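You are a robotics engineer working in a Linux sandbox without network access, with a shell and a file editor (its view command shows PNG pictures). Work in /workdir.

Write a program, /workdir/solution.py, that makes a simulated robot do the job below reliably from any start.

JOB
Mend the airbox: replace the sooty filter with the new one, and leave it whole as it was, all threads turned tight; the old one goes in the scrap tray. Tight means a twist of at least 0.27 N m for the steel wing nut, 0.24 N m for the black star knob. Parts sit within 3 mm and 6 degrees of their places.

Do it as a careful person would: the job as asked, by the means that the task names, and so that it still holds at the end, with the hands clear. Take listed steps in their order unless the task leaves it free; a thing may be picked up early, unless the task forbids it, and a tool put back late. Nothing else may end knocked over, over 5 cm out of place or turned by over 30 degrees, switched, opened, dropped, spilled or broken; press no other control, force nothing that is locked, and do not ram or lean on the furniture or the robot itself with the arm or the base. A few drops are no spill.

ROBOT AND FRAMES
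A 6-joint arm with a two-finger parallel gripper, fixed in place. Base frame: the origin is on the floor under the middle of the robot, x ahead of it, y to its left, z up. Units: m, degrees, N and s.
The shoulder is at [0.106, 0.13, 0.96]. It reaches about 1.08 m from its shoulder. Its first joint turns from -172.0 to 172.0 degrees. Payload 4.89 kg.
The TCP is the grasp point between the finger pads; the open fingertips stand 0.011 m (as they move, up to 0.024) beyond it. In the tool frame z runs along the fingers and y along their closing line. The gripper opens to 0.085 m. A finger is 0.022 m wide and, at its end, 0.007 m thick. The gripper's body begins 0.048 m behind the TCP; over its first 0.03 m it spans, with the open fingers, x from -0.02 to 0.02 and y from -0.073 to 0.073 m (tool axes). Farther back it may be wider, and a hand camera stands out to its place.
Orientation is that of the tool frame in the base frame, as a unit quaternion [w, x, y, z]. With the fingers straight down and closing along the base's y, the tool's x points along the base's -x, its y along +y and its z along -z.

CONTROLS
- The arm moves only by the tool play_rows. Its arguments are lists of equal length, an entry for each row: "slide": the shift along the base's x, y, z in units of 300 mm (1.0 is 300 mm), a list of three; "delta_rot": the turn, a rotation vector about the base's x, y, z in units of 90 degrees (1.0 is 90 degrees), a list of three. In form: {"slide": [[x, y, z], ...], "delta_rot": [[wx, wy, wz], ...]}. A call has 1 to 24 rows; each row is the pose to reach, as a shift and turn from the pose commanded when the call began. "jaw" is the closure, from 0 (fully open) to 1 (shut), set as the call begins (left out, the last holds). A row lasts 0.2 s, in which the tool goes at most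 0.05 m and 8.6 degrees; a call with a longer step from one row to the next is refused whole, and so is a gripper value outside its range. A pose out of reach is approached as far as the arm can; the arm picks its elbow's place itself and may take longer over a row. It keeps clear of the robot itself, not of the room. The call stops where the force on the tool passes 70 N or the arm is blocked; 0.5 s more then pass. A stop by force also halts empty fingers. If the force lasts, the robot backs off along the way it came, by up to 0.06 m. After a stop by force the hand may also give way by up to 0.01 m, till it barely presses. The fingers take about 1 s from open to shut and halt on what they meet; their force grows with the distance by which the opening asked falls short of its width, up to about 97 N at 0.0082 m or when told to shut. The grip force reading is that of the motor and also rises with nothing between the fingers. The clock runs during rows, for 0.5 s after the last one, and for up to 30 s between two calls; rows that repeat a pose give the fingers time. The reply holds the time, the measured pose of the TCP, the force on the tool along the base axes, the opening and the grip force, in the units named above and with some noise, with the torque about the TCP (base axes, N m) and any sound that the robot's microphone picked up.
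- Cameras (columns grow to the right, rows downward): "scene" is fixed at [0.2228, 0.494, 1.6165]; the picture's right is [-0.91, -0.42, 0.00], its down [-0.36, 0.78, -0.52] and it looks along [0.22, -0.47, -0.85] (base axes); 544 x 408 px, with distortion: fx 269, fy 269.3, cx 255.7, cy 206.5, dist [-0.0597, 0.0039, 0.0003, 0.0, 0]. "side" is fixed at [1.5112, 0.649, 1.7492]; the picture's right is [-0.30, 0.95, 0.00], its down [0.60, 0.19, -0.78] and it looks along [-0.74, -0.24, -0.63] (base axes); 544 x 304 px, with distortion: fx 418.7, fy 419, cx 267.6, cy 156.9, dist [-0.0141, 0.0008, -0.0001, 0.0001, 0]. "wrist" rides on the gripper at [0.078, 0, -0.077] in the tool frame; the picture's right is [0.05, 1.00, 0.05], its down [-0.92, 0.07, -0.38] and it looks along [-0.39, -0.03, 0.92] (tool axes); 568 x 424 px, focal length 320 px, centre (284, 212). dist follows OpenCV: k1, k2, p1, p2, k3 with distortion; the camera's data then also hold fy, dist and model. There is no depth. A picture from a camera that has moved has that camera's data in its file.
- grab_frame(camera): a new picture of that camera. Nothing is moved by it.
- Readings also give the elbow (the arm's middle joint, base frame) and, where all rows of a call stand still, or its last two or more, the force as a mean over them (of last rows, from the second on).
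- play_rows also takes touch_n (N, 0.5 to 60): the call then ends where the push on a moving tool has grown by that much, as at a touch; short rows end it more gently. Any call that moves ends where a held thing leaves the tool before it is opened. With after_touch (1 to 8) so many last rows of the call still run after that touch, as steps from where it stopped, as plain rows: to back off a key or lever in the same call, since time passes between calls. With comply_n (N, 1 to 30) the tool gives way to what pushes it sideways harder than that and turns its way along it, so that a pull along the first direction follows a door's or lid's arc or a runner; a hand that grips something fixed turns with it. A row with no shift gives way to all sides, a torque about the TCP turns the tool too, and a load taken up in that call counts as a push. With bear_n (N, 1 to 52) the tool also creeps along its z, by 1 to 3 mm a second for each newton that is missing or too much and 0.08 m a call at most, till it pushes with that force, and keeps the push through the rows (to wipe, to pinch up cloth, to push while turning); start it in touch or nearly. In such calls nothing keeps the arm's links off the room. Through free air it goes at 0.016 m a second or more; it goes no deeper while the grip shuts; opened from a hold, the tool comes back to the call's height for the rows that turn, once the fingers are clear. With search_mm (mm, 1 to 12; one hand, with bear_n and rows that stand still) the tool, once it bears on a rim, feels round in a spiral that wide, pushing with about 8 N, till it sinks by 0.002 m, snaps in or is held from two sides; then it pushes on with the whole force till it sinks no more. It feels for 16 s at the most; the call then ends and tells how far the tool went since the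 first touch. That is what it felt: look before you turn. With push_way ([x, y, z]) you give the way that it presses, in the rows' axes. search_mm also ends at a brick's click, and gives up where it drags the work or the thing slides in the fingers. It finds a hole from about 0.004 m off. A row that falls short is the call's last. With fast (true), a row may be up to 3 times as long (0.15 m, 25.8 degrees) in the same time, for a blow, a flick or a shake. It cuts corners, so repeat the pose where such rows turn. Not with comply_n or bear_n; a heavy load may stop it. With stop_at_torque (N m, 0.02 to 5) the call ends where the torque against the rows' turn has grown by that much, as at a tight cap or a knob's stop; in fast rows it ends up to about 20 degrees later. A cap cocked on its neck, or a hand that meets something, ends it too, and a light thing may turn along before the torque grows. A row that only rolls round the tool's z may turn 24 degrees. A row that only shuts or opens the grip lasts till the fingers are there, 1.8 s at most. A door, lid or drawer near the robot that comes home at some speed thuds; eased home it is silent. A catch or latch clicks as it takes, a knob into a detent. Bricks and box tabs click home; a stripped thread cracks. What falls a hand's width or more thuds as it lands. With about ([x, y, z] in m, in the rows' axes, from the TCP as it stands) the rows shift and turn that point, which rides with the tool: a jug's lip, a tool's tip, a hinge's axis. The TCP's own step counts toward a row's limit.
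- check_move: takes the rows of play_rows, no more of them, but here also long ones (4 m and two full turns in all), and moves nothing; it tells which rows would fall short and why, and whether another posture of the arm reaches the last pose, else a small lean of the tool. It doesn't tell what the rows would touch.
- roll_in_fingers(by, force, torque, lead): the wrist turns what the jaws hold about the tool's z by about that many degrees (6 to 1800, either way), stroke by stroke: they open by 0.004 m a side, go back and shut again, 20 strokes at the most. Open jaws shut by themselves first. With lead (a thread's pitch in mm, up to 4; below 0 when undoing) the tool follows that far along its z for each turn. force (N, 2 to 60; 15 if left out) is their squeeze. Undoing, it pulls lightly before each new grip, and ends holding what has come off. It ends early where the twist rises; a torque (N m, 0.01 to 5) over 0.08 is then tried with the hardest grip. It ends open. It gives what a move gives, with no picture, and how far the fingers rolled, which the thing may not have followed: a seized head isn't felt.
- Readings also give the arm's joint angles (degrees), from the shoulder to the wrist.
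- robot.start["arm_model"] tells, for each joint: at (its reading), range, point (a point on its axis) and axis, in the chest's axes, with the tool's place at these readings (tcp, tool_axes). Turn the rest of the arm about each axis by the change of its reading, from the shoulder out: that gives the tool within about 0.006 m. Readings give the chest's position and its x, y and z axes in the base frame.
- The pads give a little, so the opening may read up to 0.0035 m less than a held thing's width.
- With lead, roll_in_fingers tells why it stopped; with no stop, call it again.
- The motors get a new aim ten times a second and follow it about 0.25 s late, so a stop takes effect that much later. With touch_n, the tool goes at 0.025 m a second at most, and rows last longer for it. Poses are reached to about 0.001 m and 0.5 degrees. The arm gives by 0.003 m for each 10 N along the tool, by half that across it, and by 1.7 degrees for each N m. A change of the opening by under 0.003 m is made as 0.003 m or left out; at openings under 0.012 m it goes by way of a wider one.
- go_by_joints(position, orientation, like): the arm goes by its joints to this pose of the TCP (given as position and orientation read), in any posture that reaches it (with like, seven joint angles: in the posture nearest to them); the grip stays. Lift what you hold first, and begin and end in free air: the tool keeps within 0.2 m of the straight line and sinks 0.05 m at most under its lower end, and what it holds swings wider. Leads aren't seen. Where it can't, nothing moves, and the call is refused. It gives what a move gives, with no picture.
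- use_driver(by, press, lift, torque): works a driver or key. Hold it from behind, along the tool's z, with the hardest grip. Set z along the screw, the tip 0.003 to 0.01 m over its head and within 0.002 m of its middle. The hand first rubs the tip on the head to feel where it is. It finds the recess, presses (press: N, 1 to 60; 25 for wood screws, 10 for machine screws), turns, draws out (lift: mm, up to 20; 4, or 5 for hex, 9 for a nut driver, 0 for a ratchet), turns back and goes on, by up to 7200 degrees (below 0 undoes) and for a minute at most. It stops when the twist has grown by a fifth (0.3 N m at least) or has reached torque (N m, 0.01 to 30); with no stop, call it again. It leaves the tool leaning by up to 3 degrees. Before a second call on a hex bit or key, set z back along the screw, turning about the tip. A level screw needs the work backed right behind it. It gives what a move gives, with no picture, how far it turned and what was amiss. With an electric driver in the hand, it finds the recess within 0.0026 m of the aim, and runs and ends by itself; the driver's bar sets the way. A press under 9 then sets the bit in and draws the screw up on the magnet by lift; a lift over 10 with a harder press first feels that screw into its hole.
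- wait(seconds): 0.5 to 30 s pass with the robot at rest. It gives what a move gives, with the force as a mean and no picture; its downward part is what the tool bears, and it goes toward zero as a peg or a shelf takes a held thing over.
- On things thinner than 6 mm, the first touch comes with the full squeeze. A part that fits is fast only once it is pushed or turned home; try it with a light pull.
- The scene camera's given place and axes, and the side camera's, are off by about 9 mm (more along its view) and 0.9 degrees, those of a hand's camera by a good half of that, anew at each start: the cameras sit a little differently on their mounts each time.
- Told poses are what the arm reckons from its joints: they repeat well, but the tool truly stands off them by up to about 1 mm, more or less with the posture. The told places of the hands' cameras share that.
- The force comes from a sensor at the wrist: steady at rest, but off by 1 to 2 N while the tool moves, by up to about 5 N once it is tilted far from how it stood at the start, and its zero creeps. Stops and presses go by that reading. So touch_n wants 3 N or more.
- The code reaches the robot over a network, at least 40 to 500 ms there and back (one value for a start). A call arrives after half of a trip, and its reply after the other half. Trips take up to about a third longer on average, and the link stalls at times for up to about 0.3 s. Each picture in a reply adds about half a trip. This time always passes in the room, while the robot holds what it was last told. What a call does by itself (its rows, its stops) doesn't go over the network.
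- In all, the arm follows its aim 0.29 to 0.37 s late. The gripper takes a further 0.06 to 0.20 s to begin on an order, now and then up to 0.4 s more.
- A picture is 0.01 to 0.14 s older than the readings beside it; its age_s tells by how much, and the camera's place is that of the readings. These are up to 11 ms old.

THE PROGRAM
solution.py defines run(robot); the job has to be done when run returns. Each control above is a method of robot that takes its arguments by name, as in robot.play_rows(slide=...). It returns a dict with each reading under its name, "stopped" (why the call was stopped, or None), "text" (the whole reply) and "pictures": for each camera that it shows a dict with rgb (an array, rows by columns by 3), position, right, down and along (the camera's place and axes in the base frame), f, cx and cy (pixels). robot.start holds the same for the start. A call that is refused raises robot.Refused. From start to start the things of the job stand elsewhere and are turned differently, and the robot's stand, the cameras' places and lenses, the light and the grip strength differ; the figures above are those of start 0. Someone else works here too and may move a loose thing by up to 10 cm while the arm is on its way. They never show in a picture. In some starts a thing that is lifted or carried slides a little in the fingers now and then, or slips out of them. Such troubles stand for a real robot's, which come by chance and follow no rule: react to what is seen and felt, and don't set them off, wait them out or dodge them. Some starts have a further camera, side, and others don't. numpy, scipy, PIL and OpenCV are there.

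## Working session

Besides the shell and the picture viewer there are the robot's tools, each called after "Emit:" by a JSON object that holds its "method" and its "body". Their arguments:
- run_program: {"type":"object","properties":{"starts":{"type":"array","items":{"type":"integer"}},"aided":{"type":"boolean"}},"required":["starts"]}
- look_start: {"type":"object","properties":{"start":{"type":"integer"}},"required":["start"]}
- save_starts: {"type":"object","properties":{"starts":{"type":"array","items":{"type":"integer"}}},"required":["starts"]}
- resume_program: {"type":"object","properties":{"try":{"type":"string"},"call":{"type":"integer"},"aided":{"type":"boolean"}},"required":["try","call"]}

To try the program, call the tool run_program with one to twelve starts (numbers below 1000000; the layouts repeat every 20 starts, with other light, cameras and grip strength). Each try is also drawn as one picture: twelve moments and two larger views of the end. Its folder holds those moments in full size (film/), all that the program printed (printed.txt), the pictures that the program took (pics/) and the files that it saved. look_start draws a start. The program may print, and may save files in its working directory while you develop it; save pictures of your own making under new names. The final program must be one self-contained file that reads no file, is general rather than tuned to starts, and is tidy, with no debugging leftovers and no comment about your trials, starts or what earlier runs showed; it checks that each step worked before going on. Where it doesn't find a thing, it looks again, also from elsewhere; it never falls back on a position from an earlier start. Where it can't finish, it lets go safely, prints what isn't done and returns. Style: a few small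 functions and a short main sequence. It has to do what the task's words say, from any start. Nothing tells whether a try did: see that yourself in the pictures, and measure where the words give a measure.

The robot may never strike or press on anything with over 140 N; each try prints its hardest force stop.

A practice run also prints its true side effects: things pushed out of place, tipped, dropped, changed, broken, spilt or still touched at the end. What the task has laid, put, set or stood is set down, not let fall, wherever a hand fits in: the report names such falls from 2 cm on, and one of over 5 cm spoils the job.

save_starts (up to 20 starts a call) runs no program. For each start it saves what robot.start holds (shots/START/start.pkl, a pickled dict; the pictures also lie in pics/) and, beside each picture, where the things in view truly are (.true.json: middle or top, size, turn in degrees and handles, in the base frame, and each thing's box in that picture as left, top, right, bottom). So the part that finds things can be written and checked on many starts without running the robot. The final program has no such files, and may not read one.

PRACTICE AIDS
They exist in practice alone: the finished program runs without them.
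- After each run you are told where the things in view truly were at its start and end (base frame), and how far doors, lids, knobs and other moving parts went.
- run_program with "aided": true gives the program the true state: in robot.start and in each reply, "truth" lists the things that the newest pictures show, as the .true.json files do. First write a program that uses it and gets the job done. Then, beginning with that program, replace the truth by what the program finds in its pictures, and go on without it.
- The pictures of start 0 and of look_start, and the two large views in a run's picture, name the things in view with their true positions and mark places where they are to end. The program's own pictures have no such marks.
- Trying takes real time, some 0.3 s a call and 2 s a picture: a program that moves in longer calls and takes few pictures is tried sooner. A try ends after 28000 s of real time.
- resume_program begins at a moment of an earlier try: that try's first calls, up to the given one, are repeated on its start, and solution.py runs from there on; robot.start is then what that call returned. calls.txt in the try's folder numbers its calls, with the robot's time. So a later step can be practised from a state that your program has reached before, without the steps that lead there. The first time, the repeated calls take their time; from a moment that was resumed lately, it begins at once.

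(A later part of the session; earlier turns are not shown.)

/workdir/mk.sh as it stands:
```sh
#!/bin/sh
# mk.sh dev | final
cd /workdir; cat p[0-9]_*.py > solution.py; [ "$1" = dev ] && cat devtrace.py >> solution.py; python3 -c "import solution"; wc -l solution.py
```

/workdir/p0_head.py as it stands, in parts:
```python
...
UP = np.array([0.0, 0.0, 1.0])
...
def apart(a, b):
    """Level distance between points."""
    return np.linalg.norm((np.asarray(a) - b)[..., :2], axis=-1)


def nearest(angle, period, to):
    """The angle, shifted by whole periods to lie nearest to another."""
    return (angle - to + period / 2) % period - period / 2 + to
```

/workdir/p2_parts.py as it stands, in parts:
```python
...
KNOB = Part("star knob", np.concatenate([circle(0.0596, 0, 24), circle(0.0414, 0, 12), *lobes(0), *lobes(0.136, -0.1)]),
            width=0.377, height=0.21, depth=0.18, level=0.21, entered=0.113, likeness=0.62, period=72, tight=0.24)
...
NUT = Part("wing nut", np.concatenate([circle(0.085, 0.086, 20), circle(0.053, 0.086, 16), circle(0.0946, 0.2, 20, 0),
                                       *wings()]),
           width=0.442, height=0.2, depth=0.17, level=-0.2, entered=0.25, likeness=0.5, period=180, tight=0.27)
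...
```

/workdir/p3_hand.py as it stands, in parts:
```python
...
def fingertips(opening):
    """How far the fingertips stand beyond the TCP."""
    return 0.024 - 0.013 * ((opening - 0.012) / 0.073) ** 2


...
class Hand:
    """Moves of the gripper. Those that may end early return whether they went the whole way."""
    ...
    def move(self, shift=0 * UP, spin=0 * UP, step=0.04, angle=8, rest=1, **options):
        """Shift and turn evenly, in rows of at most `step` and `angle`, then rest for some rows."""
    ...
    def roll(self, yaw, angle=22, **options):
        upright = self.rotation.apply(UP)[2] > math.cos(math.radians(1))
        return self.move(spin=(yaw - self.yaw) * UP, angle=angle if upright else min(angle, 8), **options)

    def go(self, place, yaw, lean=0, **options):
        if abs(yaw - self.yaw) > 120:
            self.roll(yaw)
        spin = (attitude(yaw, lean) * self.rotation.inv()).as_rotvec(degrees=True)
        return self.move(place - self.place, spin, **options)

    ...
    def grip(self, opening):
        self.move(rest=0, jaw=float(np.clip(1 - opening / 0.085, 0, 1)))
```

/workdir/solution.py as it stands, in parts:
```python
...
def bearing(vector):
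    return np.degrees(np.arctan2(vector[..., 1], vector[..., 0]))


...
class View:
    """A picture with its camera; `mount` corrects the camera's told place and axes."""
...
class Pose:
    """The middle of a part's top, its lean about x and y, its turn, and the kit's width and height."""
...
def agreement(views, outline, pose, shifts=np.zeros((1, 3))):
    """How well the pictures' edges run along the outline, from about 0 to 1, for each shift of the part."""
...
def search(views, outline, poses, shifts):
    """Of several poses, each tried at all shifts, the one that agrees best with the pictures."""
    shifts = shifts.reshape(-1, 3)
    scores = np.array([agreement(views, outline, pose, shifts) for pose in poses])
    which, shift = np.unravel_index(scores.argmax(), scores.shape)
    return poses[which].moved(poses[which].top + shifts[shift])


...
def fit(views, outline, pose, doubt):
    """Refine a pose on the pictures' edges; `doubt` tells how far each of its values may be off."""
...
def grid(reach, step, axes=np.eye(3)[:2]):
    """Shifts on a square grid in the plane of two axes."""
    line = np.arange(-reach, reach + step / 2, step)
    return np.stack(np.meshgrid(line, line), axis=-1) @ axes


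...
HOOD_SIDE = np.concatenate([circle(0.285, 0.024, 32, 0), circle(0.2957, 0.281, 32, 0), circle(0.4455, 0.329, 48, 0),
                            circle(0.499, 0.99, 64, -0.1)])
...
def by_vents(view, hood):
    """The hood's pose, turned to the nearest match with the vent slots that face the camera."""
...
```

```bash
cd /workdir && cp solution.py final_035.py && cat yw.py && cat devtrace.py && ./mk.sh dev
```

```text
import sys,pickle,glob
r,name=sys.argv[1:3]; last=None
for f in sorted(glob.glob(r+'/snap_*.pkl')):
    L=pickle.load(open(f,'rb'))
    for t in L.get('truth',[]):
        if name in t['name']:
            s=(t['centre'],t.get('yaw'),t.get('tilt'))
            if s!=last: print(f[-8:-4],s)
            last=s


# ======== development layer (not part of the final program) ========
import pickle as _pk, traceback as _tb, time as _time
_LOG = []; _T = {}; _OUT = []; _D = [0]; _H = [None]; _N = [0]
_NAMES = {'star knob': 'black star knob', 'hood': 'yellow airbox hood', 'wing nut': 'steel wing nut', 'new filter': 'new filter', 'sooty filter': 'sooty filter'}
def _f(x):
    if isinstance(x, Part): return x.name
    if isinstance(x, Pose): return 'P[%.1f %.1f %.1f|%.1f %.1f y%.0f]' % (*(x.top * 1000), *x.values[3:6])
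    if isinstance(x, np.ndarray): return str(np.round(x, 4).tolist()) if x.size < 9 else '..'
    if isinstance(x, (float, np.floating)): return '%.4g' % x
    if isinstance(x, tuple): return '(' + ','.join(map(_f, x)) + ')'
    if x is None or isinstance(x, (bool, int, str, np.integer, np.bool_)): return str(x)
    return '.'
def _say(s): _OUT.append('%4d %5.0f %s%s' % (_N[0], _H[0].reading['time_s'], ' ' * _D[0], s))
class _Spy:
    def __init__(s, r): s.r = r; s.start = r.start; s.Refused = r.Refused
    def __getattr__(s, name):
        def call(**k):
            L = getattr(s.r, name)(**k); _N[0] += 1
            if name == 'grab_frame':
                _T.clear(); _T.update({t['name']: t for t in L.get('truth', [])})
                _pk.dump(dict(L, mount=_H[0].mount, state={a: b for a, b in _H[0].reading.items() if a != 'pictures'}), open('snap_%04d.pkl' % _N[0], 'wb'))
            else:
                _LOG.append((_N[0], {a: (b[-1] + [len(b)] if a in ('slide', 'delta_rot') else b) for a, b in k.items()}, {a: b for a, b in L.items() if a not in ('pictures', 'truth')}))
                if L['stopped'] and 'as much as was asked' not in L['stopped']: _say('STOP ' + L['stopped'][:110])
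                if 'out of reach' in L['text']: _say('REACH')
                for line in L['text'].split('\n'):
                    if any(w in line.lower() for w in ('sound', 'heard', 'thud', 'crack')): _say('SOUND ' + line[:100])
            return L
        return call
_ag = agreement; _A = [0]
def agreement(v, o, p, shifts=np.zeros((1, 3))):
    s = _ag(v, o, p, shifts)
    if len(s) == 1: _A[0] = max(_A[0], float(s[0]))
    return s
def _wrap(fn, name, brief):
    def w(*a, **k):
        head = name + ' ' + ' '.join(_f(x) for x in a if not isinstance(x, (Job, Hand))); _A[0] = 0
        part = next((x for x in a if isinstance(x, Part)), a[0].held if a and isinstance(a[0], Job) else None)
        if not brief: _say(head)
        _D[0] += 1; n0 = len(_LOG)
        try: r = fn(*a, **k)
        except Exception as e: _D[0] -= 1; _say('%s !! %r %.2f' % (name, e, _A[0])); raise
        _D[0] -= 1; extra = ' a=%.2f' % _A[0] if _A[0] else ''
        t = _T.get(_NAMES[part.name]) if part else None
        if isinstance(r, Pose) and t: extra += ' err %s tilt %s' % (np.round((r.top - np.r_[t['centre'][:2], t['foot_top_z'][1]]) * 1000, 1).tolist(), t['tilt'])
        if name == 'see_held': extra += ' in ' + _f(a[0].in_hand) + ' F%.0f' % _H[0].reading['finger_force']
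        if name == 'draw_tight': extra += ' ' + ' '.join('%.0f' % (100 * (L['moment'][2] - a[2])) for _, _, L in _LOG[n0:]) + ' open %s F%.0f' % (_H[0].reading['opening'], _H[0].reading['finger_force']) + (' REST %.2f' % np.mean([_H[0].move(rest=0) and _H[0].twist - a[2] for _ in range(8)]) if r else '')
        if name == 'survey': extra += ' size %.4f %.4f rear %.0f bench %.4f mount %s' % (a[0].wide, a[0].tall, a[0].rear, a[0].bench, _f(_H[0].mount))
        if brief or r is not None or name == 'survey': _say((head if brief else name) + ' -> ' + _f(r) + extra)
        return r
    return w
for _n in 'survey find pick_up set_down unscrew screw_on slip_on remove refit back_off stand_up'.split():
    if hasattr(Job, _n): setattr(Job, _n, _wrap(getattr(Job, _n), _n, False))
for _n in 'best_way standing on_stud free_spot tray_spot see_held draw_tight grasp'.split(): setattr(Job, _n, _wrap(getattr(Job, _n), _n.replace('standing', 'on_bench'), True))
for _n in 'spot_airbox adjust_camera feel_top locate_knob measure_hood'.split(): globals()[_n] = _wrap(globals()[_n], _n, True)
_hi = Hand.__init__
def _init(s, r): _hi(s, r); _H[0] = s
Hand.__init__ = _init
_run = run
def run(robot):
    try: _run(_Spy(robot))
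    except Exception: print(_tb.format_exc()[-900:])
    finally:
        open('trace.txt', 'w').write('\n'.join(_OUT) + '\n'); _pk.dump(_LOG, open('log.pkl', 'wb'))
1005 solution.py
```

Emit:
{"method": "run_program", "body": {"starts": [126], "aided": true}}

```text
start 126: the program ran to its end; ended at 1093 s after 574 calls; force stops 0; side effects: none; picture: runs/037_start126/film.png
truly, at the start (base frame, m): new filter middle [0.625, 0.75, 0.628], turned -50.0 degrees; yellow airbox hood middle [0.405, 0.653, 0.698], turned 51.0 degrees; black star knob middle [0.405, 0.653, 0.745], turned 51.0 degrees; scrap top [0.468, 0.826, 0.608], turned 53.0 degrees
truly, at the end (base frame, m): new filter middle [0.405, 0.653, 0.683], turned 31.0 degrees; yellow airbox hood middle [0.405, 0.653, 0.698], turned 51.0 degrees; black star knob middle [0.405, 0.653, 0.745], turned -153.0 degrees; sooty filter middle [0.467, 0.824, 0.632], turned 6.0 degrees; scrap top [0.468, 0.827, 0.608], turned 53.0 degrees; airbox leaflet middle [0.237, 0.834, 0.723], turned 50.0 degrees; scrap tray middle [0.468, 0.827, 0.618], turned 53.0 degrees
The airbox is mended.
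```

```bash
cd /workdir && ./mk.sh final && md5sum solution.py && python3 yw.py runs/037_start126 hood | awk '{print}' | head -40; grep -n -i hood runs/037_start126/trace.txt | cut -c1-170; cat runs/036_start126/pics/010_wrist.json | head -30; ls runs/036_start126/pics | tail -3
```

```text
939 solution.py
47dda697005c7aa0c487611b6f8f15ac  solution.py
0001 ([0.405, 0.653, 0.698], 51.0, 0)
0131 ([0.405, 0.653, 0.814], 51.0, 0)
0135 ([0.482, 0.534, 0.687], 51.0, 0)
0141 ([0.481, 0.534, 0.643], 51.0, 0)
0462 ([0.481, 0.534, 0.814], 51.0, 0)
0465 ([0.406, 0.652, 0.797], 51.0, 0)
0469 ([0.405, 0.653, 0.698], 50.0, 0)
0474 ([0.405, 0.653, 0.698], 51.0, 0)
15:  37    74  measure_hood . P[405.5 652.6 752.7|0.0 0.0 y0] 0.6053 -> P[405.5 652.6 736.7|0.0 0.0 y6]
38: 118   232 remove hood .
39: 122   239  free_spot hood -> [0.4815, 0.5346, 0.6053]
40: 122   239  best_way hood [0.4815, 0.5346, 0.6809] .. 0 -> (162,0)
41: 126   246  on_stud hood -> P[405.8 652.6 737.5|0.2 0.1 y6] a=0.83 err [0.8, -0.4, 0.5] tilt 0
42: 129   253  grasp hood 161.7 0 -> None
44: 131   256  set_down hood [0.4815, 0.5346, 0.6053]
45: 131   256   best_way hood [0.4815, 0.5346, 0.6809] .. 0 -> (162,0)
48: 141   273  on_bench hood . . 0.025 -> P[481.8 534.2 682.4|0.0 0.0 y7] a=0.94 err [0.8, 0.2, 0.4] tilt 0
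119: 452   854 refit hood
120: 452   854  pick_up hood
121: 452   854   best_way hood [0.4818, 0.5342, 0.6824] .. -> (156.5,0)
122: 457   860   on_bench hood . . 0.02 -> P[481.6 534.3 682.3|0.0 0.0 y7] a=0.93 err [0.6, 0.3, 0.3] tilt 0
123: 460   868   grasp hood 156.5 0 -> None
125: 462   870  slip_on hood
128: 474   890  on_stud hood -> P[405.8 652.6 737.6|0.1 0.1 y6] a=0.81 err [0.8, -0.4, 0.6] tilt 0
{"position": [0.3593, 0.5883, 0.8673], "right": [-0.7132, 0.7007, 0.0213], "down": [0.6183, 0.6145, 0.4899], "along": [0.3303, 0.3625, -0.8715], "f": 322.0, "cx": 284.0, "cy": 212.0, "age_s": 0.106}607_wrist.png
631_wrist.json
631_wrist.png
```

```bash
cd /workdir && cat > t30.py <<'E'
import sys,glob,json,numpy as np,cv2
from solution import *
run=sys.argv[1]
def load(f):
    p=json.load(open(f[:-4]+'.json')); p['rgb']=cv2.imread(f)[:,:,::-1]; return p
for f in sorted(glob.glob(run+'/pics/*_wrist.png')):
    p=json.load(open(f[:-4]+'.json'))
    print(f[-13:-10],p['position'],'yaw %.1f'%(bearing(np.array(p['right']))-90), 'along z %.3f'%p['along'][2])
E
python3 t30.py runs/036_start126 | awk 'NR<40 || (NR>70 && NR<95)'; grep survey runs/037_start126/trace.txt
```

```text
000 [0.5319, 0.1232, 1.098] yaw -6.0 along z -0.872
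004 [0.2033, 0.3638, 1.1472] yaw 54.2 along z -0.870
007 [0.3636, 0.577, 0.9851] yaw 54.7 along z -0.875
010 [0.3593, 0.5883, 0.8673] yaw 45.5 along z -0.872
012 [0.4957, 0.632, 0.8666] yaw -195.3 along z -0.872
016 [0.3777, 0.7317, 0.8693] yaw -74.6 along z -0.871
027 [0.3423, 0.7068, 0.8399] yaw -44.0 along z -0.873
030 [0.4686, 0.5979, 0.8396] yaw -224.5 along z -0.872
036 [0.3427, 0.4511, 1.0275] yaw 46.4 along z -0.870
054 [0.4632, 0.6351, 0.9272] yaw 47.4 along z -0.873
058 [0.3427, 0.4523, 1.0276] yaw 46.6 along z -0.874
063 [0.4836, 0.6231, 0.8719] yaw -204.4 along z -0.872
067 [0.4836, 0.6231, 0.8719] yaw -204.4 along z -0.872
076 [0.4841, 0.6241, 0.8374] yaw -204.3 along z -0.870
085 [0.4842, 0.6233, 0.8368] yaw -204.2 along z -0.870
094 [0.4848, 0.624, 0.8386] yaw -203.8 along z -0.872
103 [0.4838, 0.6236, 0.8395] yaw -204.2 along z -0.872
111 [0.4842, 0.6235, 0.8393] yaw -204.1 along z -0.871
119 [0.4836, 0.6236, 0.8403] yaw -204.2 along z -0.874
128 [0.4842, 0.6233, 0.8412] yaw -204.2 along z -0.871
137 [0.4839, 0.6236, 0.8778] yaw -204.2 along z -0.873
142 [0.4494, 0.4568, 0.7489] yaw -204.2 along z -0.871
149 [0.4495, 0.457, 0.7497] yaw -204.2 along z -0.870
153 [0.3426, 0.4511, 1.0269] yaw 46.2 along z -0.873
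158 [0.4838, 0.623, 0.8562] yaw -204.5 along z -0.871
167 [0.3424, 0.4513, 1.0267] yaw 46.4 along z -0.872
171 [0.484, 0.6227, 0.8566] yaw -204.4 along z -0.871
177 [0.4836, 0.6225, 0.9308] yaw -204.4 along z -0.871
182 [0.5604, 0.5054, 0.8035] yaw -204.4 along z -0.871
188 [0.5604, 0.5055, 0.8062] yaw -204.4 along z -0.871
193 [0.3432, 0.4497, 1.0261] yaw 46.9 along z -0.870
197 [0.4839, 0.6232, 0.8405] yaw -204.2 along z -0.871
199 [0.3758, 0.5743, 0.8406] yaw 65.7 along z -0.871
207 [0.4255, 0.5717, 0.8082] yaw -260.0 along z -0.873
209 [0.3245, 0.6323, 0.8081] yaw 10.4 along z -0.872
217 [0.4836, 0.6231, 0.8065] yaw -204.5 along z -0.873
224 [0.4836, 0.6229, 0.8071] yaw -204.5 along z -0.872
232 [0.484, 0.6238, 0.8073] yaw -204.2 along z -0.871
240 [0.4833, 0.6228, 0.8087] yaw -204.7 along z -0.873
422 [0.3642, 0.7249, 0.8086] yaw -64.1 along z -0.872
429 [0.364, 0.725, 0.8078] yaw -64.1 along z -0.876
437 [0.3649, 0.7258, 0.808] yaw -64.5 along z -0.873
439 [0.3326, 0.6124, 0.8078] yaw 25.7 along z -0.873
448 [0.3646, 0.7254, 0.8085] yaw -64.4 along z -0.873
450 [0.3328, 0.6113, 0.8087] yaw 25.7 along z -0.872
460 [0.3647, 0.7254, 0.8077] yaw -64.2 along z -0.874
462 [0.3326, 0.6122, 0.8079] yaw 25.6 along z -0.874
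471 [0.3646, 0.7258, 0.8071] yaw -64.1 along z -0.870
473 [0.3325, 0.6117, 0.8073] yaw 25.5 along z -0.871
483 [0.3652, 0.7255, 0.8069] yaw -64.5 along z -0.874
485 [0.333, 0.6122, 0.8071] yaw 25.5 along z -0.874
505 [0.4838, 0.6238, 0.8411] yaw -204.1 along z -0.873
510 [0.5572, 0.5013, 0.8008] yaw -207.9 along z -0.871
514 [0.3967, 0.4457, 0.9271] yaw 42.3 along z -0.874
518 [0.5829, 0.5606, 0.8027] yaw -207.7 along z -0.872
524 [0.5833, 0.5629, 0.931] yaw -207.7 along z -0.872
527 [0.4801, 0.6156, 0.9142] yaw -210.2 along z -0.874
531 [0.4806, 0.616, 0.8156] yaw -210.2 along z -0.872
536 [0.484, 0.6239, 0.8557] yaw -204.3 along z -0.872
542 [0.45, 0.4588, 0.7402] yaw -203.8 along z -0.872
547 [0.4498, 0.4581, 0.8778] yaw -204.1 along z -0.871
550 [0.4888, 0.6506, 0.8598] yaw -184.7 along z -0.874
553 [0.4892, 0.6518, 0.8411] yaw -184.2 along z -0.871
   0     0 survey 
  41    81 survey -> None a=0.95 size 0.0816 0.0756 rear 162 bench 0.6053 mount [0.0084, -0.0001, -0.0073, 0.0038, 0.0063, 0.0014]
```

```bash
cd /workdir && cat > t31.py <<'E'
import sys,glob,json,numpy as np,cv2
from solution import *
run='runs/036_start126'
mount=np.array([0.0084, -0.0001, -0.0073, 0.0038, 0.0063, 0.0014])
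def load(n):
    f=run+'/pics/%03d_wrist.png'%n
    p=json.load(open(f[:-4]+'.json')); p['rgb']=cv2.imread(f)[:,:,::-1].copy(); return View(p,mount)
tiles=[]
for n,top in [(27,[.4055,.6526,.7367]),(30,[.4055,.6526,.7367]),(158,[.4055,.6526,.7367]),(171,[.4055,.6526,.7367]),(177,[.4055,.6526,.852]),(182,[.4818,.5342,.725]),(188,[.4818,.5342,.6824]),(510,[.507,.593,.6824]),(514,[.507,.593,.6824]),(518,[.507,.593,.6824]),(524,[.507,.595,.852]),(527,[.4055,.6526,.835]),(531,[.4055,.6526,.7367]),(536,[.4055,.6526,.7367]),(631,[.4055,.6526,.7367])]:
    v=load(n); p=Pose(np.r_[top,0,0,6,.0816,.0756])
    p=search([v],HOOD_SIDE,[p],grid(.01,.0005)); p=fit([v],HOOD_SIDE,p,[.002,.002,.002,0,0,0,0,0])
    q=by_vents(v,p)
    print(n,np.round(p.top*1000,1),'a %.2f'%agreement([v],HOOD_SIDE,p)[0],'vent yaw %.1f'%q.yaw)
    im=cv2.resize(v.picture['rgb'],(378,282)); cv2.putText(im,str(n),(5,20),0,.7,(255,0,0),2); tiles.append(im)
tiles=tiles[2:14]
cv2.imwrite('v/h126.png',np.vstack([np.hstack(tiles[i:i+4]) for i in range(0,12,4)])[:,:,::-1])
E
python3 t31.py
```

```text
27 [405.6 652.6 736.7] a 0.66 vent yaw 7.4
30 [405.6 652.6 736.7] a 0.94 vent yaw 5.8
158 [405.6 652.6 736.8] a 0.97 vent yaw 6.1
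171 [405.9 652.5 740.1] a 0.92 vent yaw 8.1
177 [404.2 653.  850.9] a 0.79 vent yaw 10.5
182 [480.9 535.8 723.8] a 0.80 vent yaw 10.8
188 [481.1 536.1 681.9] a 0.95 vent yaw 8.2
510 [507.1 596.5 681.7] a 0.92 vent yaw 8.4
514 [506.4 595.7 682.7] a 0.94 vent yaw 8.3
518 [507.2 596.7 682. ] a 0.94 vent yaw 8.0
524 [507.2 596.8 851.9] a 0.93 vent yaw 8.2
527 [406.3 652.5 835.4] a 0.91 vent yaw 5.9
531 [405.9 653.2 736.3] a 0.95 vent yaw 5.7
536 [405.8 653.2 736.3] a 0.97 vent yaw 5.8
631 [405.8 653.2 736.4] a 0.96 vent yaw 5.8
```

View /workdir/v/h126.png

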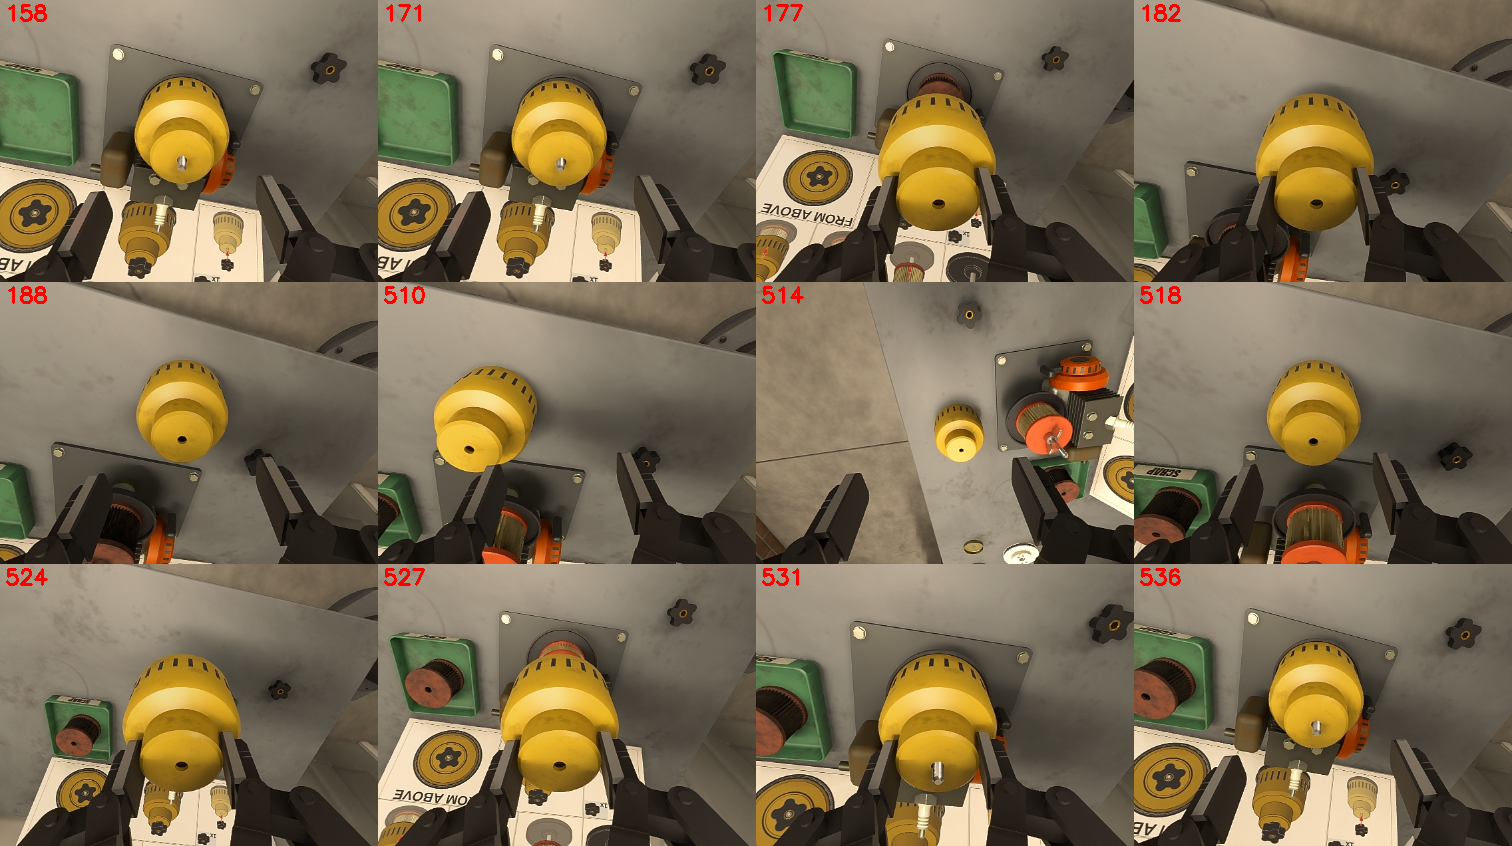

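```bash
cd /workdir && sed -n 158,172p runs/036_start126/calls.txt | tr '\n' ';'; echo; cat > t32.py <<'E'
import sys,glob,json,numpy as np
for run in sorted(glob.glob('runs/035_*')+glob.glob('runs/036_*')):
    P=[(int(f[-14:-11]),json.load(open(f))) for f in sorted(glob.glob(run+'/pics/*_wrist.json'))]
    def tcp(p):
        r=np.array(p['right']); h=np.array([r[1],-r[0]]); h/=np.linalg.norm(h)
        return np.r_[np.array(p['position'][:2])+0.08*h,p['position'][2]]
    ax=np.mean([tcp(p) for n,p in P[6:8]],0); s=''; last=None
    for n,p in P[8:]:
        t=tcp(p); d=np.linalg.norm((t-ax)[:2]); z=t[2]-ax[2]
        k='O' if z>0.16 else 'S' if d<0.03 else 'L' if z>0.07 else 'b'
        if k=='S' and last=='S': continue
        s+=(' %s%d'%(k,n) if k in 'OL' else k); last=k
    print(run[-3:],s)
E
python3 t32.py
```

```text
158 308.2 s play_rows;159 309.5 s play_rows;160 310.6 s play_rows;161 310.8 s grab_frame;162 313.0 s play_rows;163 313.2 s grab_frame;164 315.0 s play_rows;165 316.7 s play_rows;166 318.4 s play_rows;167 320.3 s play_rows;168 323.9 s play_rows;169 325.6 s play_rows;170 325.8 s grab_frame;171 328.0 s play_rows;172 328.2 s grab_frame;
100  O35 L53 O57Sbb O161Sbb O189Sbb L327 L330Sbb L355bbSbbSb L545SbbS
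101  O37 L55 O59Sbb O146Sbb O172Sbb L279 L282Sbb L308bbSbbSb L477SbbS
102  O35 L53 O57Sbb O143Sbb O169S O291 L294bbbb L320 L323Sbb L347bbSb L385 L389bbSb L566SbbS
103  O33 L51 O55Sbb O165Sbb O191Sbb L290 L293Sbb L317bbSbbSb L491Sb L515bbS
104  O35 L53 O57Sbb O144Sbb O170Sbb L315 L318Sbb L343bbSbbSb L540Sb L563bbS
105  O35 L51 O56Sbb O142Sbb O168Sbb L279 L282Sbb L307b L317SbbSb L478SbbS
108  O35 L52 O56Sbb O142Sbb O168Sbb L306 L309Sbb L334bbSbbSb L532SbbS
109  O36 L53 O57Sbb O152Sbb O178Sbb L287 L290Sbb L315b L325SbbSb L507SbbS
110  O36 L54 O58Sbb O153Sbb O179Sbb L288 L291 L295Sbb L319b L329 L332bbSbbSb L528SbbS
111  O34 L52 O56Sbb O159Sbb O185Sbb L299 L302Sbb L327bbSbbSb L492SbbS
112  O36 L54 O58Sbb O153Sbb O179Sbb L280 L283Sbb L308bbSb L343 L346bbSb L485SbbS
113  O36 L54 O58Sbb O145Sbb O172Sbb L267 L270Sbb L295bbSbbSb L455SbbS
114  O34 L52 O56Sbb O167Sbb O193Sbb L329 L332Sbb L357bbSbbSb L554SbbS
115  O36 L52 O56Sbb O166Sbb O192Sbb L336 L339Sbb L363b L374SbbSb L551SbbS
116  O36 L54 O58Sbb O161Sbb O186Sbb L295 L298Sbb L323bbSbbSb L514SbbS
117  O36 L54 O58Sbb O170Sbb O196Sbb L310 L313Sbb L338bbSb L374 L377bbSb L528SbbS
118  O36 L54 O58Sbb O136Sbb O162Sbb L285 L288Sbb L312b L323SbbSb L501SbbS
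119  O34 L52 O56Sbb O142Sbb O168Sbb L313 L316Sbb L342b L353SbbSb L536SbbS
126  O36 L54 O58Sbb O153S O167Sbb O193Sbb L309 L312Sbb L336bbSbbSb L514b L524SbbS
127  O35 L54 O58Sbb O147Sbb O175Sbb L320 L323Sbb L348bbSbbSb L551SbbS
142  O36 L54 O58Sbb O144Sbb O170Sbb L300 L303Sbb L328bbSbbSb L516SbbS
156  O37 L56 O60Sbb O165Sbb O193Sbb L303 L306Sbb L331bbSbbSb L519SbbS
167  O36 L54 O58Sbb O145Sbb O171Sbb L316 L319Sbb L344bbSbbSb L531SbbS
175  O33 L51 O55Sbb O165Sbb O191Sbb L335 L338Sbb L362b L373SbbSb L550SbbS
```

```bash
cd /workdir && cat > t33.py <<'E'
import glob,cv2,numpy as np
rows=[]
for run,a in [('035_start102',291),('035_start102',385),('035_start110',329),('035_start103',515),('035_start104',563),('035_start112',343),('036_start117',374)]:
    F=sorted(glob.glob('runs/'+run+'/pics/*_wrist.png')); N=[int(f[-13:-10]) for f in F]; i=N.index(a)
    row=[]
    for f in F[i-2:i+3]:
        im=cv2.resize(cv2.imread(f),(300,224)); cv2.putText(im,run[-3:]+':'+f[-13:-10],(5,18),0,.6,(0,0,255),2); row.append(im)
    rows.append(np.hstack(row))
cv2.imwrite('v/anom.png',np.vstack(rows))
E
python3 t33.py; sed -n 280,293p runs/035_start102/calls.txt | tr '\n' ';'
```

```text
280 489.0 s grab_frame;281 492.6 s play_rows;282 493.9 s play_rows;283 494.8 s play_rows;284 494.9 s grab_frame;285 496.3 s play_rows;286 499.4 s play_rows;287 501.3 s play_rows;288 503.4 s play_rows;289 503.5 s grab_frame;290 505.6 s play_rows;291 507.1 s play_rows;292 509.6 s play_rows;293 509.7 s grab_frame;
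```

View /workdir/v/anom.png

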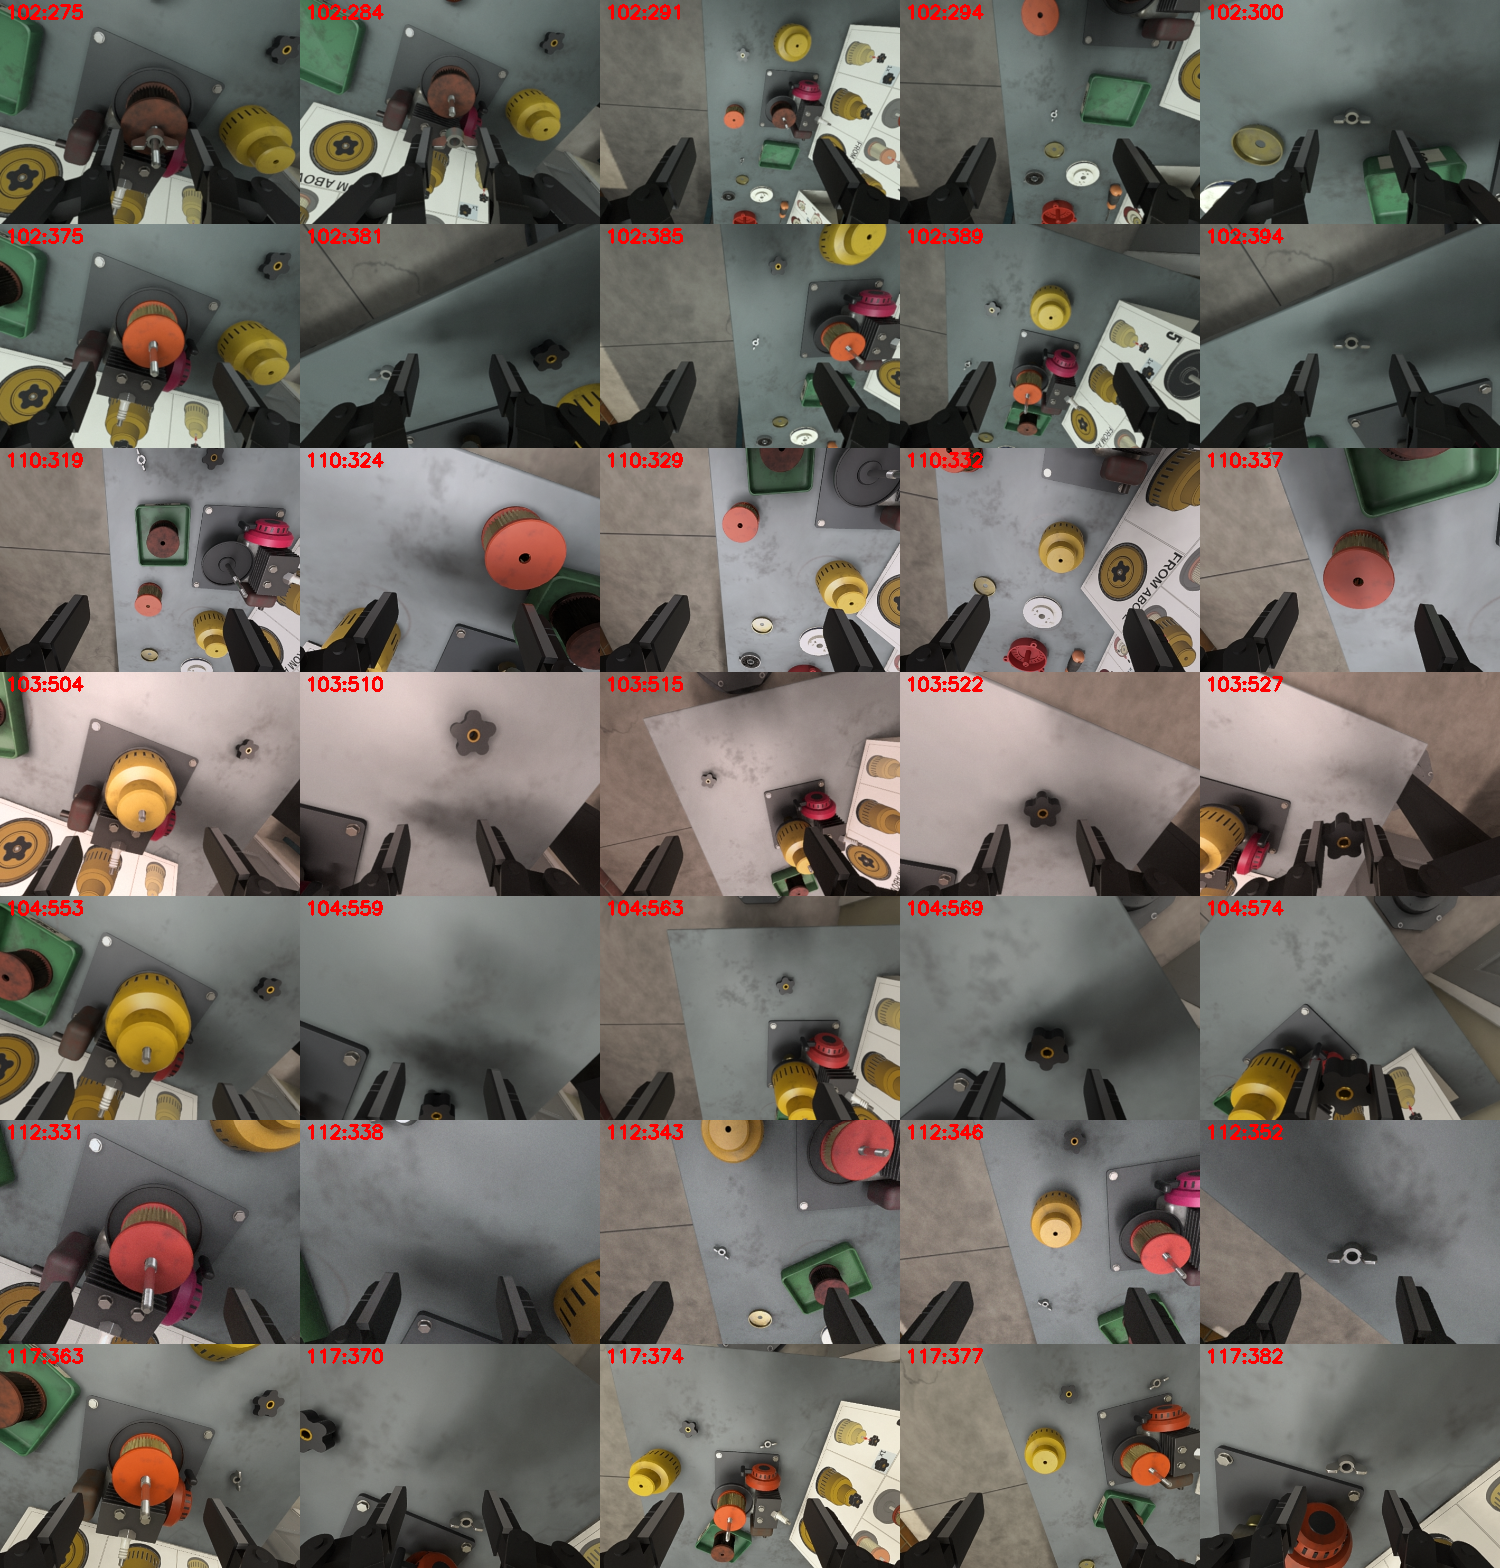

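```bash
cd /workdir; cat x1.py; for s in 036_start114 036_start119 035_start101 036_start142; do echo $s; tail -6 runs/$s/calls.txt | tr '\n' ';'; echo; done; grep -h "draw_tight" runs/034*/trace.txt | grep True | cut -c12-150
```

```text
def run(robot):
    h=Hand(robot); w=h.reading['opening']; p=h.place+0.001*UP
    def ty():
        L=robot.grab_frame(camera='wrist')
        return [t for t in L['truth'] if 'knob' in t['name']][0]['yaw']
    def mz(n):
        v=[]
        for _ in range(n): h.move(rest=0); v.append(h.twist)
        return (np.array(v)*100).round().astype(int).tolist()
    t0=ty()
    def regrip():
        h.grip(w+.013); y=nearest(ty(),36,h.middle+60); h.roll(y); h.go(p,y,rest=3); h.grip(0)
    regrip(); h.move(spin=60*UP); print('undone',ty()-t0); regrip()
    h.reading=robot.roll_in_fingers(by=200,force=30,torque=0.3,lead=1); print(h.reading['text'][-330:].replace('\n',' | '), h.reading['stopped'], ty()-t0)
    regrip(); print(mz(8))
    for ang,kw in ((2,{}),(8,{}),(24,{}),(24,{}),(72,dict(fast=True))):
        regrip(); h.move(spin=-30*UP,angle=ang,rest=0,**kw); print(ang,h.twist,h.reading['opening'],ty()-t0)
    regrip(); print(mz(12))
    for i in range(6): h.move(spin=-2*UP,angle=1,rest=0); print(mz(8),h.reading['opening'],ty()-t0)
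036_start114
613 1106.2 s play_rows;614 1107.3 s play_rows;615 1109.1 s play_rows;616 1109.2 s grab_frame;617 1110.2 s play_rows;618 1111.5 s play_rows;
036_start119
579 1000.6 s play_rows;580 1001.7 s play_rows;581 1003.2 s play_rows;582 1003.2 s grab_frame;583 1004.2 s play_rows;584 1005.5 s play_rows;
035_start101
534 1161.3 s play_rows;535 1162.8 s play_rows;536 1164.9 s play_rows;537 1165.3 s grab_frame;538 1166.8 s play_rows;539 1168.5 s play_rows;
036_start142
578 1044.2 s play_rows;579 1045.4 s play_rows;580 1047.1 s play_rows;581 1047.3 s grab_frame;582 1048.4 s play_rows;583 1049.7 s play_rows;
  draw_tight wing nut 0.02 -> True 22 27 48 53 65 76 open 0.0145 F49 REST 0.40
  draw_tight star knob 0.04 -> True 9 3 25 24 43 19 63 72 35 open 0.0308 F47 REST 0.11
  draw_tight wing nut 0.01 -> True 30 41 51 49 72 open 0.0136 F97 REST 0.31
  draw_tight star knob 0.02 -> True -7 -9 9 -7 16 8 24 46 69 64 75 open 0.0292 F94 REST 0.28
  draw_tight wing nut 0.02 -> True 29 39 47 58 70 open 0.0139 F97 REST 0.34
  draw_tight star knob 0.03 -> True 9 22 26 24 41 28 53 56 65 open 0.0299 F95 REST 0.19
  draw_tight wing nut 0.04 -> True 30 42 48 60 75 open 0.0143 F38 REST 0.43
  draw_tight star knob 0.04 -> True -8 11 10 25 39 42 43 53 open 0.0301 F37 REST 0.20
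  draw_tight wing nut -0.02 -> True 23 43 54 62 73 open 0.0147 F38 REST 0.39
  draw_tight star knob -0.02 -> True -10 22 25 21 50 43 69 55 open 0.0315 F37 REST 0.26
  draw_tight wing nut 0.02 -> True 13 25 36 50 51 54 open 0.0124 F68 REST 0.32
  draw_tight star knob 0.02 -> True -6 14 2 27 21 7 33 47 60 70 open 0.0273 F67 REST 0.26
  draw_tight wing nut 0.01 -> True 13 32 44 42 50 70 open 0.0122 F67 REST 0.35
  draw_tight star knob 0 -> True 0 7 13 23 38 30 35 45 62 open 0.0269 F66 REST 0.21
  draw_tight wing nut -0.01 -> True 33 33 58 56 78 78 open 0.0144 F66 REST 0.49
  draw_tight star knob -0.01 -> True 4 9 28 41 42 66 67 open 0.0302 F64 REST 0.33
  draw_tight wing nut -0.01 -> True 22 38 44 54 62 open 0.016 F67 REST 0.35
  draw_tight star knob 0 -> True 10 11 20 30 38 40 51 62 open 0.034 F65 REST 0.31
  draw_tight wing nut 0 -> True 34 22 41 71 53 81 open 0.0148 F39 REST 0.43
  draw_tight star knob 0.02 -> True -9 21 5 23 43 46 29 68 59 open 0.0316 F39 REST 0.20
  draw_tight wing nut 0 -> True 22 47 54 59 81 open 0.0168 F41 REST 0.57
  draw_tight star knob -0.01 -> True 3 -17 35 35 60 53 open 0.034 F39 REST 0.21
  draw_tight wing nut -0.01 -> True 34 46 58 71 77 open 0.0151 F49 REST 0.46
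  draw_tight star knob 0 -> True 5 16 23 38 50 62 71 open 0.0316 F41 REST 0.31
```

```bash
cd /workdir && cat > x2.py <<'E'


def run(robot):
    h=Hand(robot); h.move()
    def tr():
        T={t['name']:t for t in robot.grab_frame(camera='wrist')['truth']}
        T=[t for n,t in T.items() if ('knob' in n or 'wing nut' in n) and apart(np.array(t['centre']),h.place)<0.02]
        return max(T,key=lambda t:t['centre'][2])
    t=tr(); part=KNOB if 'knob' in t['name'] else NUT; y0=t['yaw']
    top=np.r_[t['centre'][:2],t['foot_top_z'][1]]; H=(t['foot_top_z'][1]-t['foot_top_z'][0])/part.height
    w=0.036 if part is KNOB else 0.04
    print(t['name'],'yaw',y0)
    for tq in (0.24,0.30,0.40,0.50,0.70):
        h.grip(w+.013)
        y=nearest(tr()['yaw'],36,h.middle) if part is KNOB else nearest(tr()['yaw']+NUTOFF,180,h.middle)
        h.roll(y); h.go(top+(fingertips(.03)-part.depth*H+0.002)*UP,y,step=0.02,rest=3)
        h.reading=robot.roll_in_fingers(by=90,force=60,torque=tq,lead=1)
        print(tq,'->',nearest(tr()['yaw']-y0,360,0),'|',[l for l in h.reading['text'].split('\n') if 'roll' in l or 'twist' in l][:2])
NUTOFF=90
E
python3 - <<'E'
import glob,json,numpy as np
for run in ('036_start114','035_start101','036_start119'):
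    G=[int(l.split()[0]) for l in open('runs/'+run+'/calls.txt') if 'grab_frame' in l]
    F=[f for f in sorted(glob.glob('runs/'+run+'/pics/*.json')) if '/000_' not in f]
    print(run,len(G),len(F))
    P=[json.load(open(f))['position'] for f in F]
    print([(g,p[2]) for g,p in zip(G,P)][-28:-10])
E
grep -E "on_stud wing nut" runs/037_start126/trace.txt | tail -1; python3 yw.py runs/037_start126 "wing nut" | tail -2
```

```text
036_start114 108 108
[(438, 0.976), (440, 0.9759), (449, 0.9759), (451, 0.9759), (460, 0.9752), (462, 0.9752), (471, 0.9745), (473, 0.9744), (490, 1.0098), (495, 0.9634), (500, 1.1099), (503, 1.0931), (507, 0.9834), (512, 1.0257), (518, 0.8968), (523, 1.0496), (526, 1.0315), (529, 1.0126)]
035_start101 96 96
[(360, 0.9341), (362, 0.9341), (371, 0.9333), (373, 0.9337), (382, 0.9326), (384, 0.9326), (393, 0.9329), (395, 0.933), (413, 0.9681), (418, 0.9241), (423, 1.0651), (426, 1.0456), (430, 0.942), (435, 0.9834), (441, 0.859), (446, 1.0074), (449, 0.9879), (452, 0.9698)]
036_start119 102 102
[(410, 1.0631), (417, 1.0644), (419, 1.0648), (428, 1.0639), (430, 1.0641), (439, 1.0633), (441, 1.0634), (450, 1.0634), (452, 1.0632), (472, 1.1002), (474, 1.1), (479, 1.0482), (484, 1.2195), (487, 1.1989), (491, 1.0744), (496, 1.1191), (502, 0.9686), (507, 1.1486)]
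 452   854  on_stud wing nut -> P[405.5 652.6 721.2|0.0 0.0 y124] a=0.54 err [0.5, -0.4, 0.2] tilt 0
0423 ([0.405, 0.653, 0.714], -25.0, 0)
0452 ([0.405, 0.653, 0.714], -146.0, 0)
```

```bash
cd /workdir && cat p[0-3]_*.py x2.py > solution.py && python3 -c "import solution"
```

```text
(no output)
```

Emit:
{"method": "resume_program", "body": {"try": "036_start114", "call": 618, "aided": true}}

```text
start 114: the program ran to its end; ended at 1206 s after 32 calls; force stops 0; side effects: the hand isn't clear of af knob; picture: runs/038_start114/film.png
truly, at the start (base frame, m): new filter middle [0.592, 0.421, 0.787], turned 110.0 degrees; yellow airbox hood middle [0.465, 0.465, 0.866], turned 48.0 degrees; black star knob middle [0.465, 0.465, 0.917], turned 48.0 degrees; scrap top [0.563, 0.588, 0.766], turned 34.0 degrees; airbox leaflet middle [0.335, 0.666, 0.896], turned 42.0 degrees
truly, at the end (base frame, m): new filter middle [0.465, 0.465, 0.849], turned -23.0 degrees; yellow airbox hood middle [0.466, 0.464, 0.866], turned 47.0 degrees; black star knob middle [0.465, 0.465, 0.917], turned 30.0 degrees; sooty filter middle [0.562, 0.589, 0.792], turned 48.0 degrees; scrap top [0.563, 0.588, 0.766], turned 34.0 degrees; scrap tray middle [0.563, 0.588, 0.778], turned 34.0 degrees; airbox leaflet middle [0.335, 0.666, 0.896], turned 42.0 degrees; gold friction plate middle [0.756, 0.587, 0.766], turned 56.0 degrees; white rope pulley middle [0.714, 0.741, 0.774], turned 54.0 degrees
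black star knob yaw 46.0
0.24 -> -3.0 | ['fingers rolled: 0.0', 'stopped: the twist at the wrist rose to the torque asked for']
0.3 -> -5.0 | ['fingers rolled: 0.0', 'stopped: the twist at the wrist rose to the torque asked for']
0.4 -> -7.0 | ['fingers rolled: 0.0', 'stopped: the twist at the wrist rose to the torque asked for']
0.5 -> -12.0 | ['fingers rolled: 0.0', 'stopped: the twist at the wrist rose to the torque asked for']
0.7 -> -16.0 | ['fingers rolled: 0.0', 'stopped: the twist at the wrist rose to the torque asked for']
```

Emit:
{"method": "resume_program", "body": {"try": "036_start114", "call": 490, "aided": true}}

```text
start 114: the program ran to its end; ended at 961 s after 32 calls; force stops 0; side effects: the hand isn't clear of af element; picture: runs/039_start114/film.png
truly, at the start (base frame, m): new filter middle [0.592, 0.421, 0.787], turned 110.0 degrees; yellow airbox hood middle [0.465, 0.465, 0.866], turned 48.0 degrees; black star knob middle [0.465, 0.465, 0.917], turned 48.0 degrees; scrap top [0.563, 0.588, 0.766], turned 34.0 degrees; airbox leaflet middle [0.335, 0.666, 0.896], turned 42.0 degrees
truly, at the end (base frame, m): new filter middle [0.465, 0.465, 0.849], turned -23.0 degrees; yellow airbox hood middle [0.538, 0.318, 0.804], turned 48.0 degrees; steel wing nut middle [0.465, 0.465, 0.883], turned 67.0 degrees; black star knob middle [0.427, 0.298, 0.771], turned 47.0 degrees; sooty filter middle [0.562, 0.589, 0.792], turned 48.0 degrees; scrap top [0.563, 0.588, 0.766], turned 34.0 degrees; scrap tray middle [0.563, 0.588, 0.778], turned 34.0 degrees; airbox leaflet middle [0.335, 0.666, 0.896], turned 42.0 degrees; gold friction plate middle [0.756, 0.587, 0.766], turned 56.0 degrees; white rope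 pulley middle [0.714, 0.741, 0.774], turned 54.0 degrees
steel wing nut yaw 74.0
0.24 -> -2.0 | ['fingers rolled: 0.0', 'stopped: the twist at the wrist rose to the torque asked for']
0.3 -> -3.0 | ['fingers rolled: 0.0', 'stopped: the twist at the wrist rose to the torque asked for']
0.4 -> -4.0 | ['fingers rolled: 0.0', 'stopped: the twist at the wrist rose to the torque asked for']
0.5 -> -4.0 | ['fingers rolled: 0.0', 'stopped: the twist at the wrist rose to the torque asked for']
0.7 -> -7.0 | ['fingers rolled: 5.0', 'stopped: the twist at the wrist rose to the torque asked for']
```

```bash
cd /workdir && python3 - <<'E'
s=open('x2.py').read()
s=s.replace("for tq in (0.24,0.30,0.40,0.50,0.70):","for tq in (None,part.tight,part.tight,0.40,0.50,0.70):")
s=s.replace("        h.reading=robot.roll_in_fingers(by=90,force=60,torque=tq,lead=1)","        if tq is None: h.grip(0); h.move(spin=75*UP)\n        else: h.reading=robot.roll_in_fingers(by=120,force=60,torque=tq,lead=1)")
open('x3.py','w').write(s)
E
cat p[0-3]_*.py x3.py > solution.py && python3 -c "import solution"
```

```text
(no output)
```

Emit:
{"method": "resume_program", "body": {"try": "036_start114", "call": 618, "aided": true}}

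```text
start 114: the program ran to its end; ended at 1219 s after 39 calls; force stops 0; side effects: the hand isn't clear of af knob; picture: runs/040_start114/film.png
truly, at the start (base frame, m): new filter middle [0.592, 0.421, 0.787], turned 110.0 degrees; yellow airbox hood middle [0.465, 0.465, 0.866], turned 48.0 degrees; black star knob middle [0.465, 0.465, 0.917], turned 48.0 degrees; scrap top [0.563, 0.588, 0.766], turned 34.0 degrees; airbox leaflet middle [0.335, 0.666, 0.896], turned 42.0 degrees
truly, at the end (base frame, m): yellow airbox hood middle [0.466, 0.464, 0.866], turned 47.0 degrees; black star knob middle [0.465, 0.465, 0.917], turned 21.0 degrees; sooty filter middle [0.562, 0.589, 0.792], turned 48.0 degrees; scrap top [0.563, 0.588, 0.766], turned 34.0 degrees; scrap tray middle [0.563, 0.588, 0.778], turned 34.0 degrees; airbox leaflet middle [0.335, 0.666, 0.896], turned 42.0 degrees; gold friction plate middle [0.756, 0.587, 0.766], turned 56.0 degrees; white rope pulley middle [0.714, 0.741, 0.774], turned 54.0 degrees
black star knob yaw 46.0
None -> 75.0 | []
0.24 -> 11.0 | ['fingers rolled: 45.0', 'stopped: the twist at the wrist rose to the torque asked for']
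0.24 -> 9.0 | ['fingers rolled: 0.0', 'stopped: the twist at the wrist rose to the torque asked for']
0.4 -> 7.0 | ['fingers rolled: 0.0', 'stopped: the twist at the wrist rose to the torque asked for']
0.5 -> 4.0 | ['fingers rolled: 0.0', 'stopped: the twist at the wrist rose to the torque asked for']
0.7 -> -25.0 | ['fingers rolled: 25.0', 'stopped: the twist at the wrist rose to the torque asked for']
```

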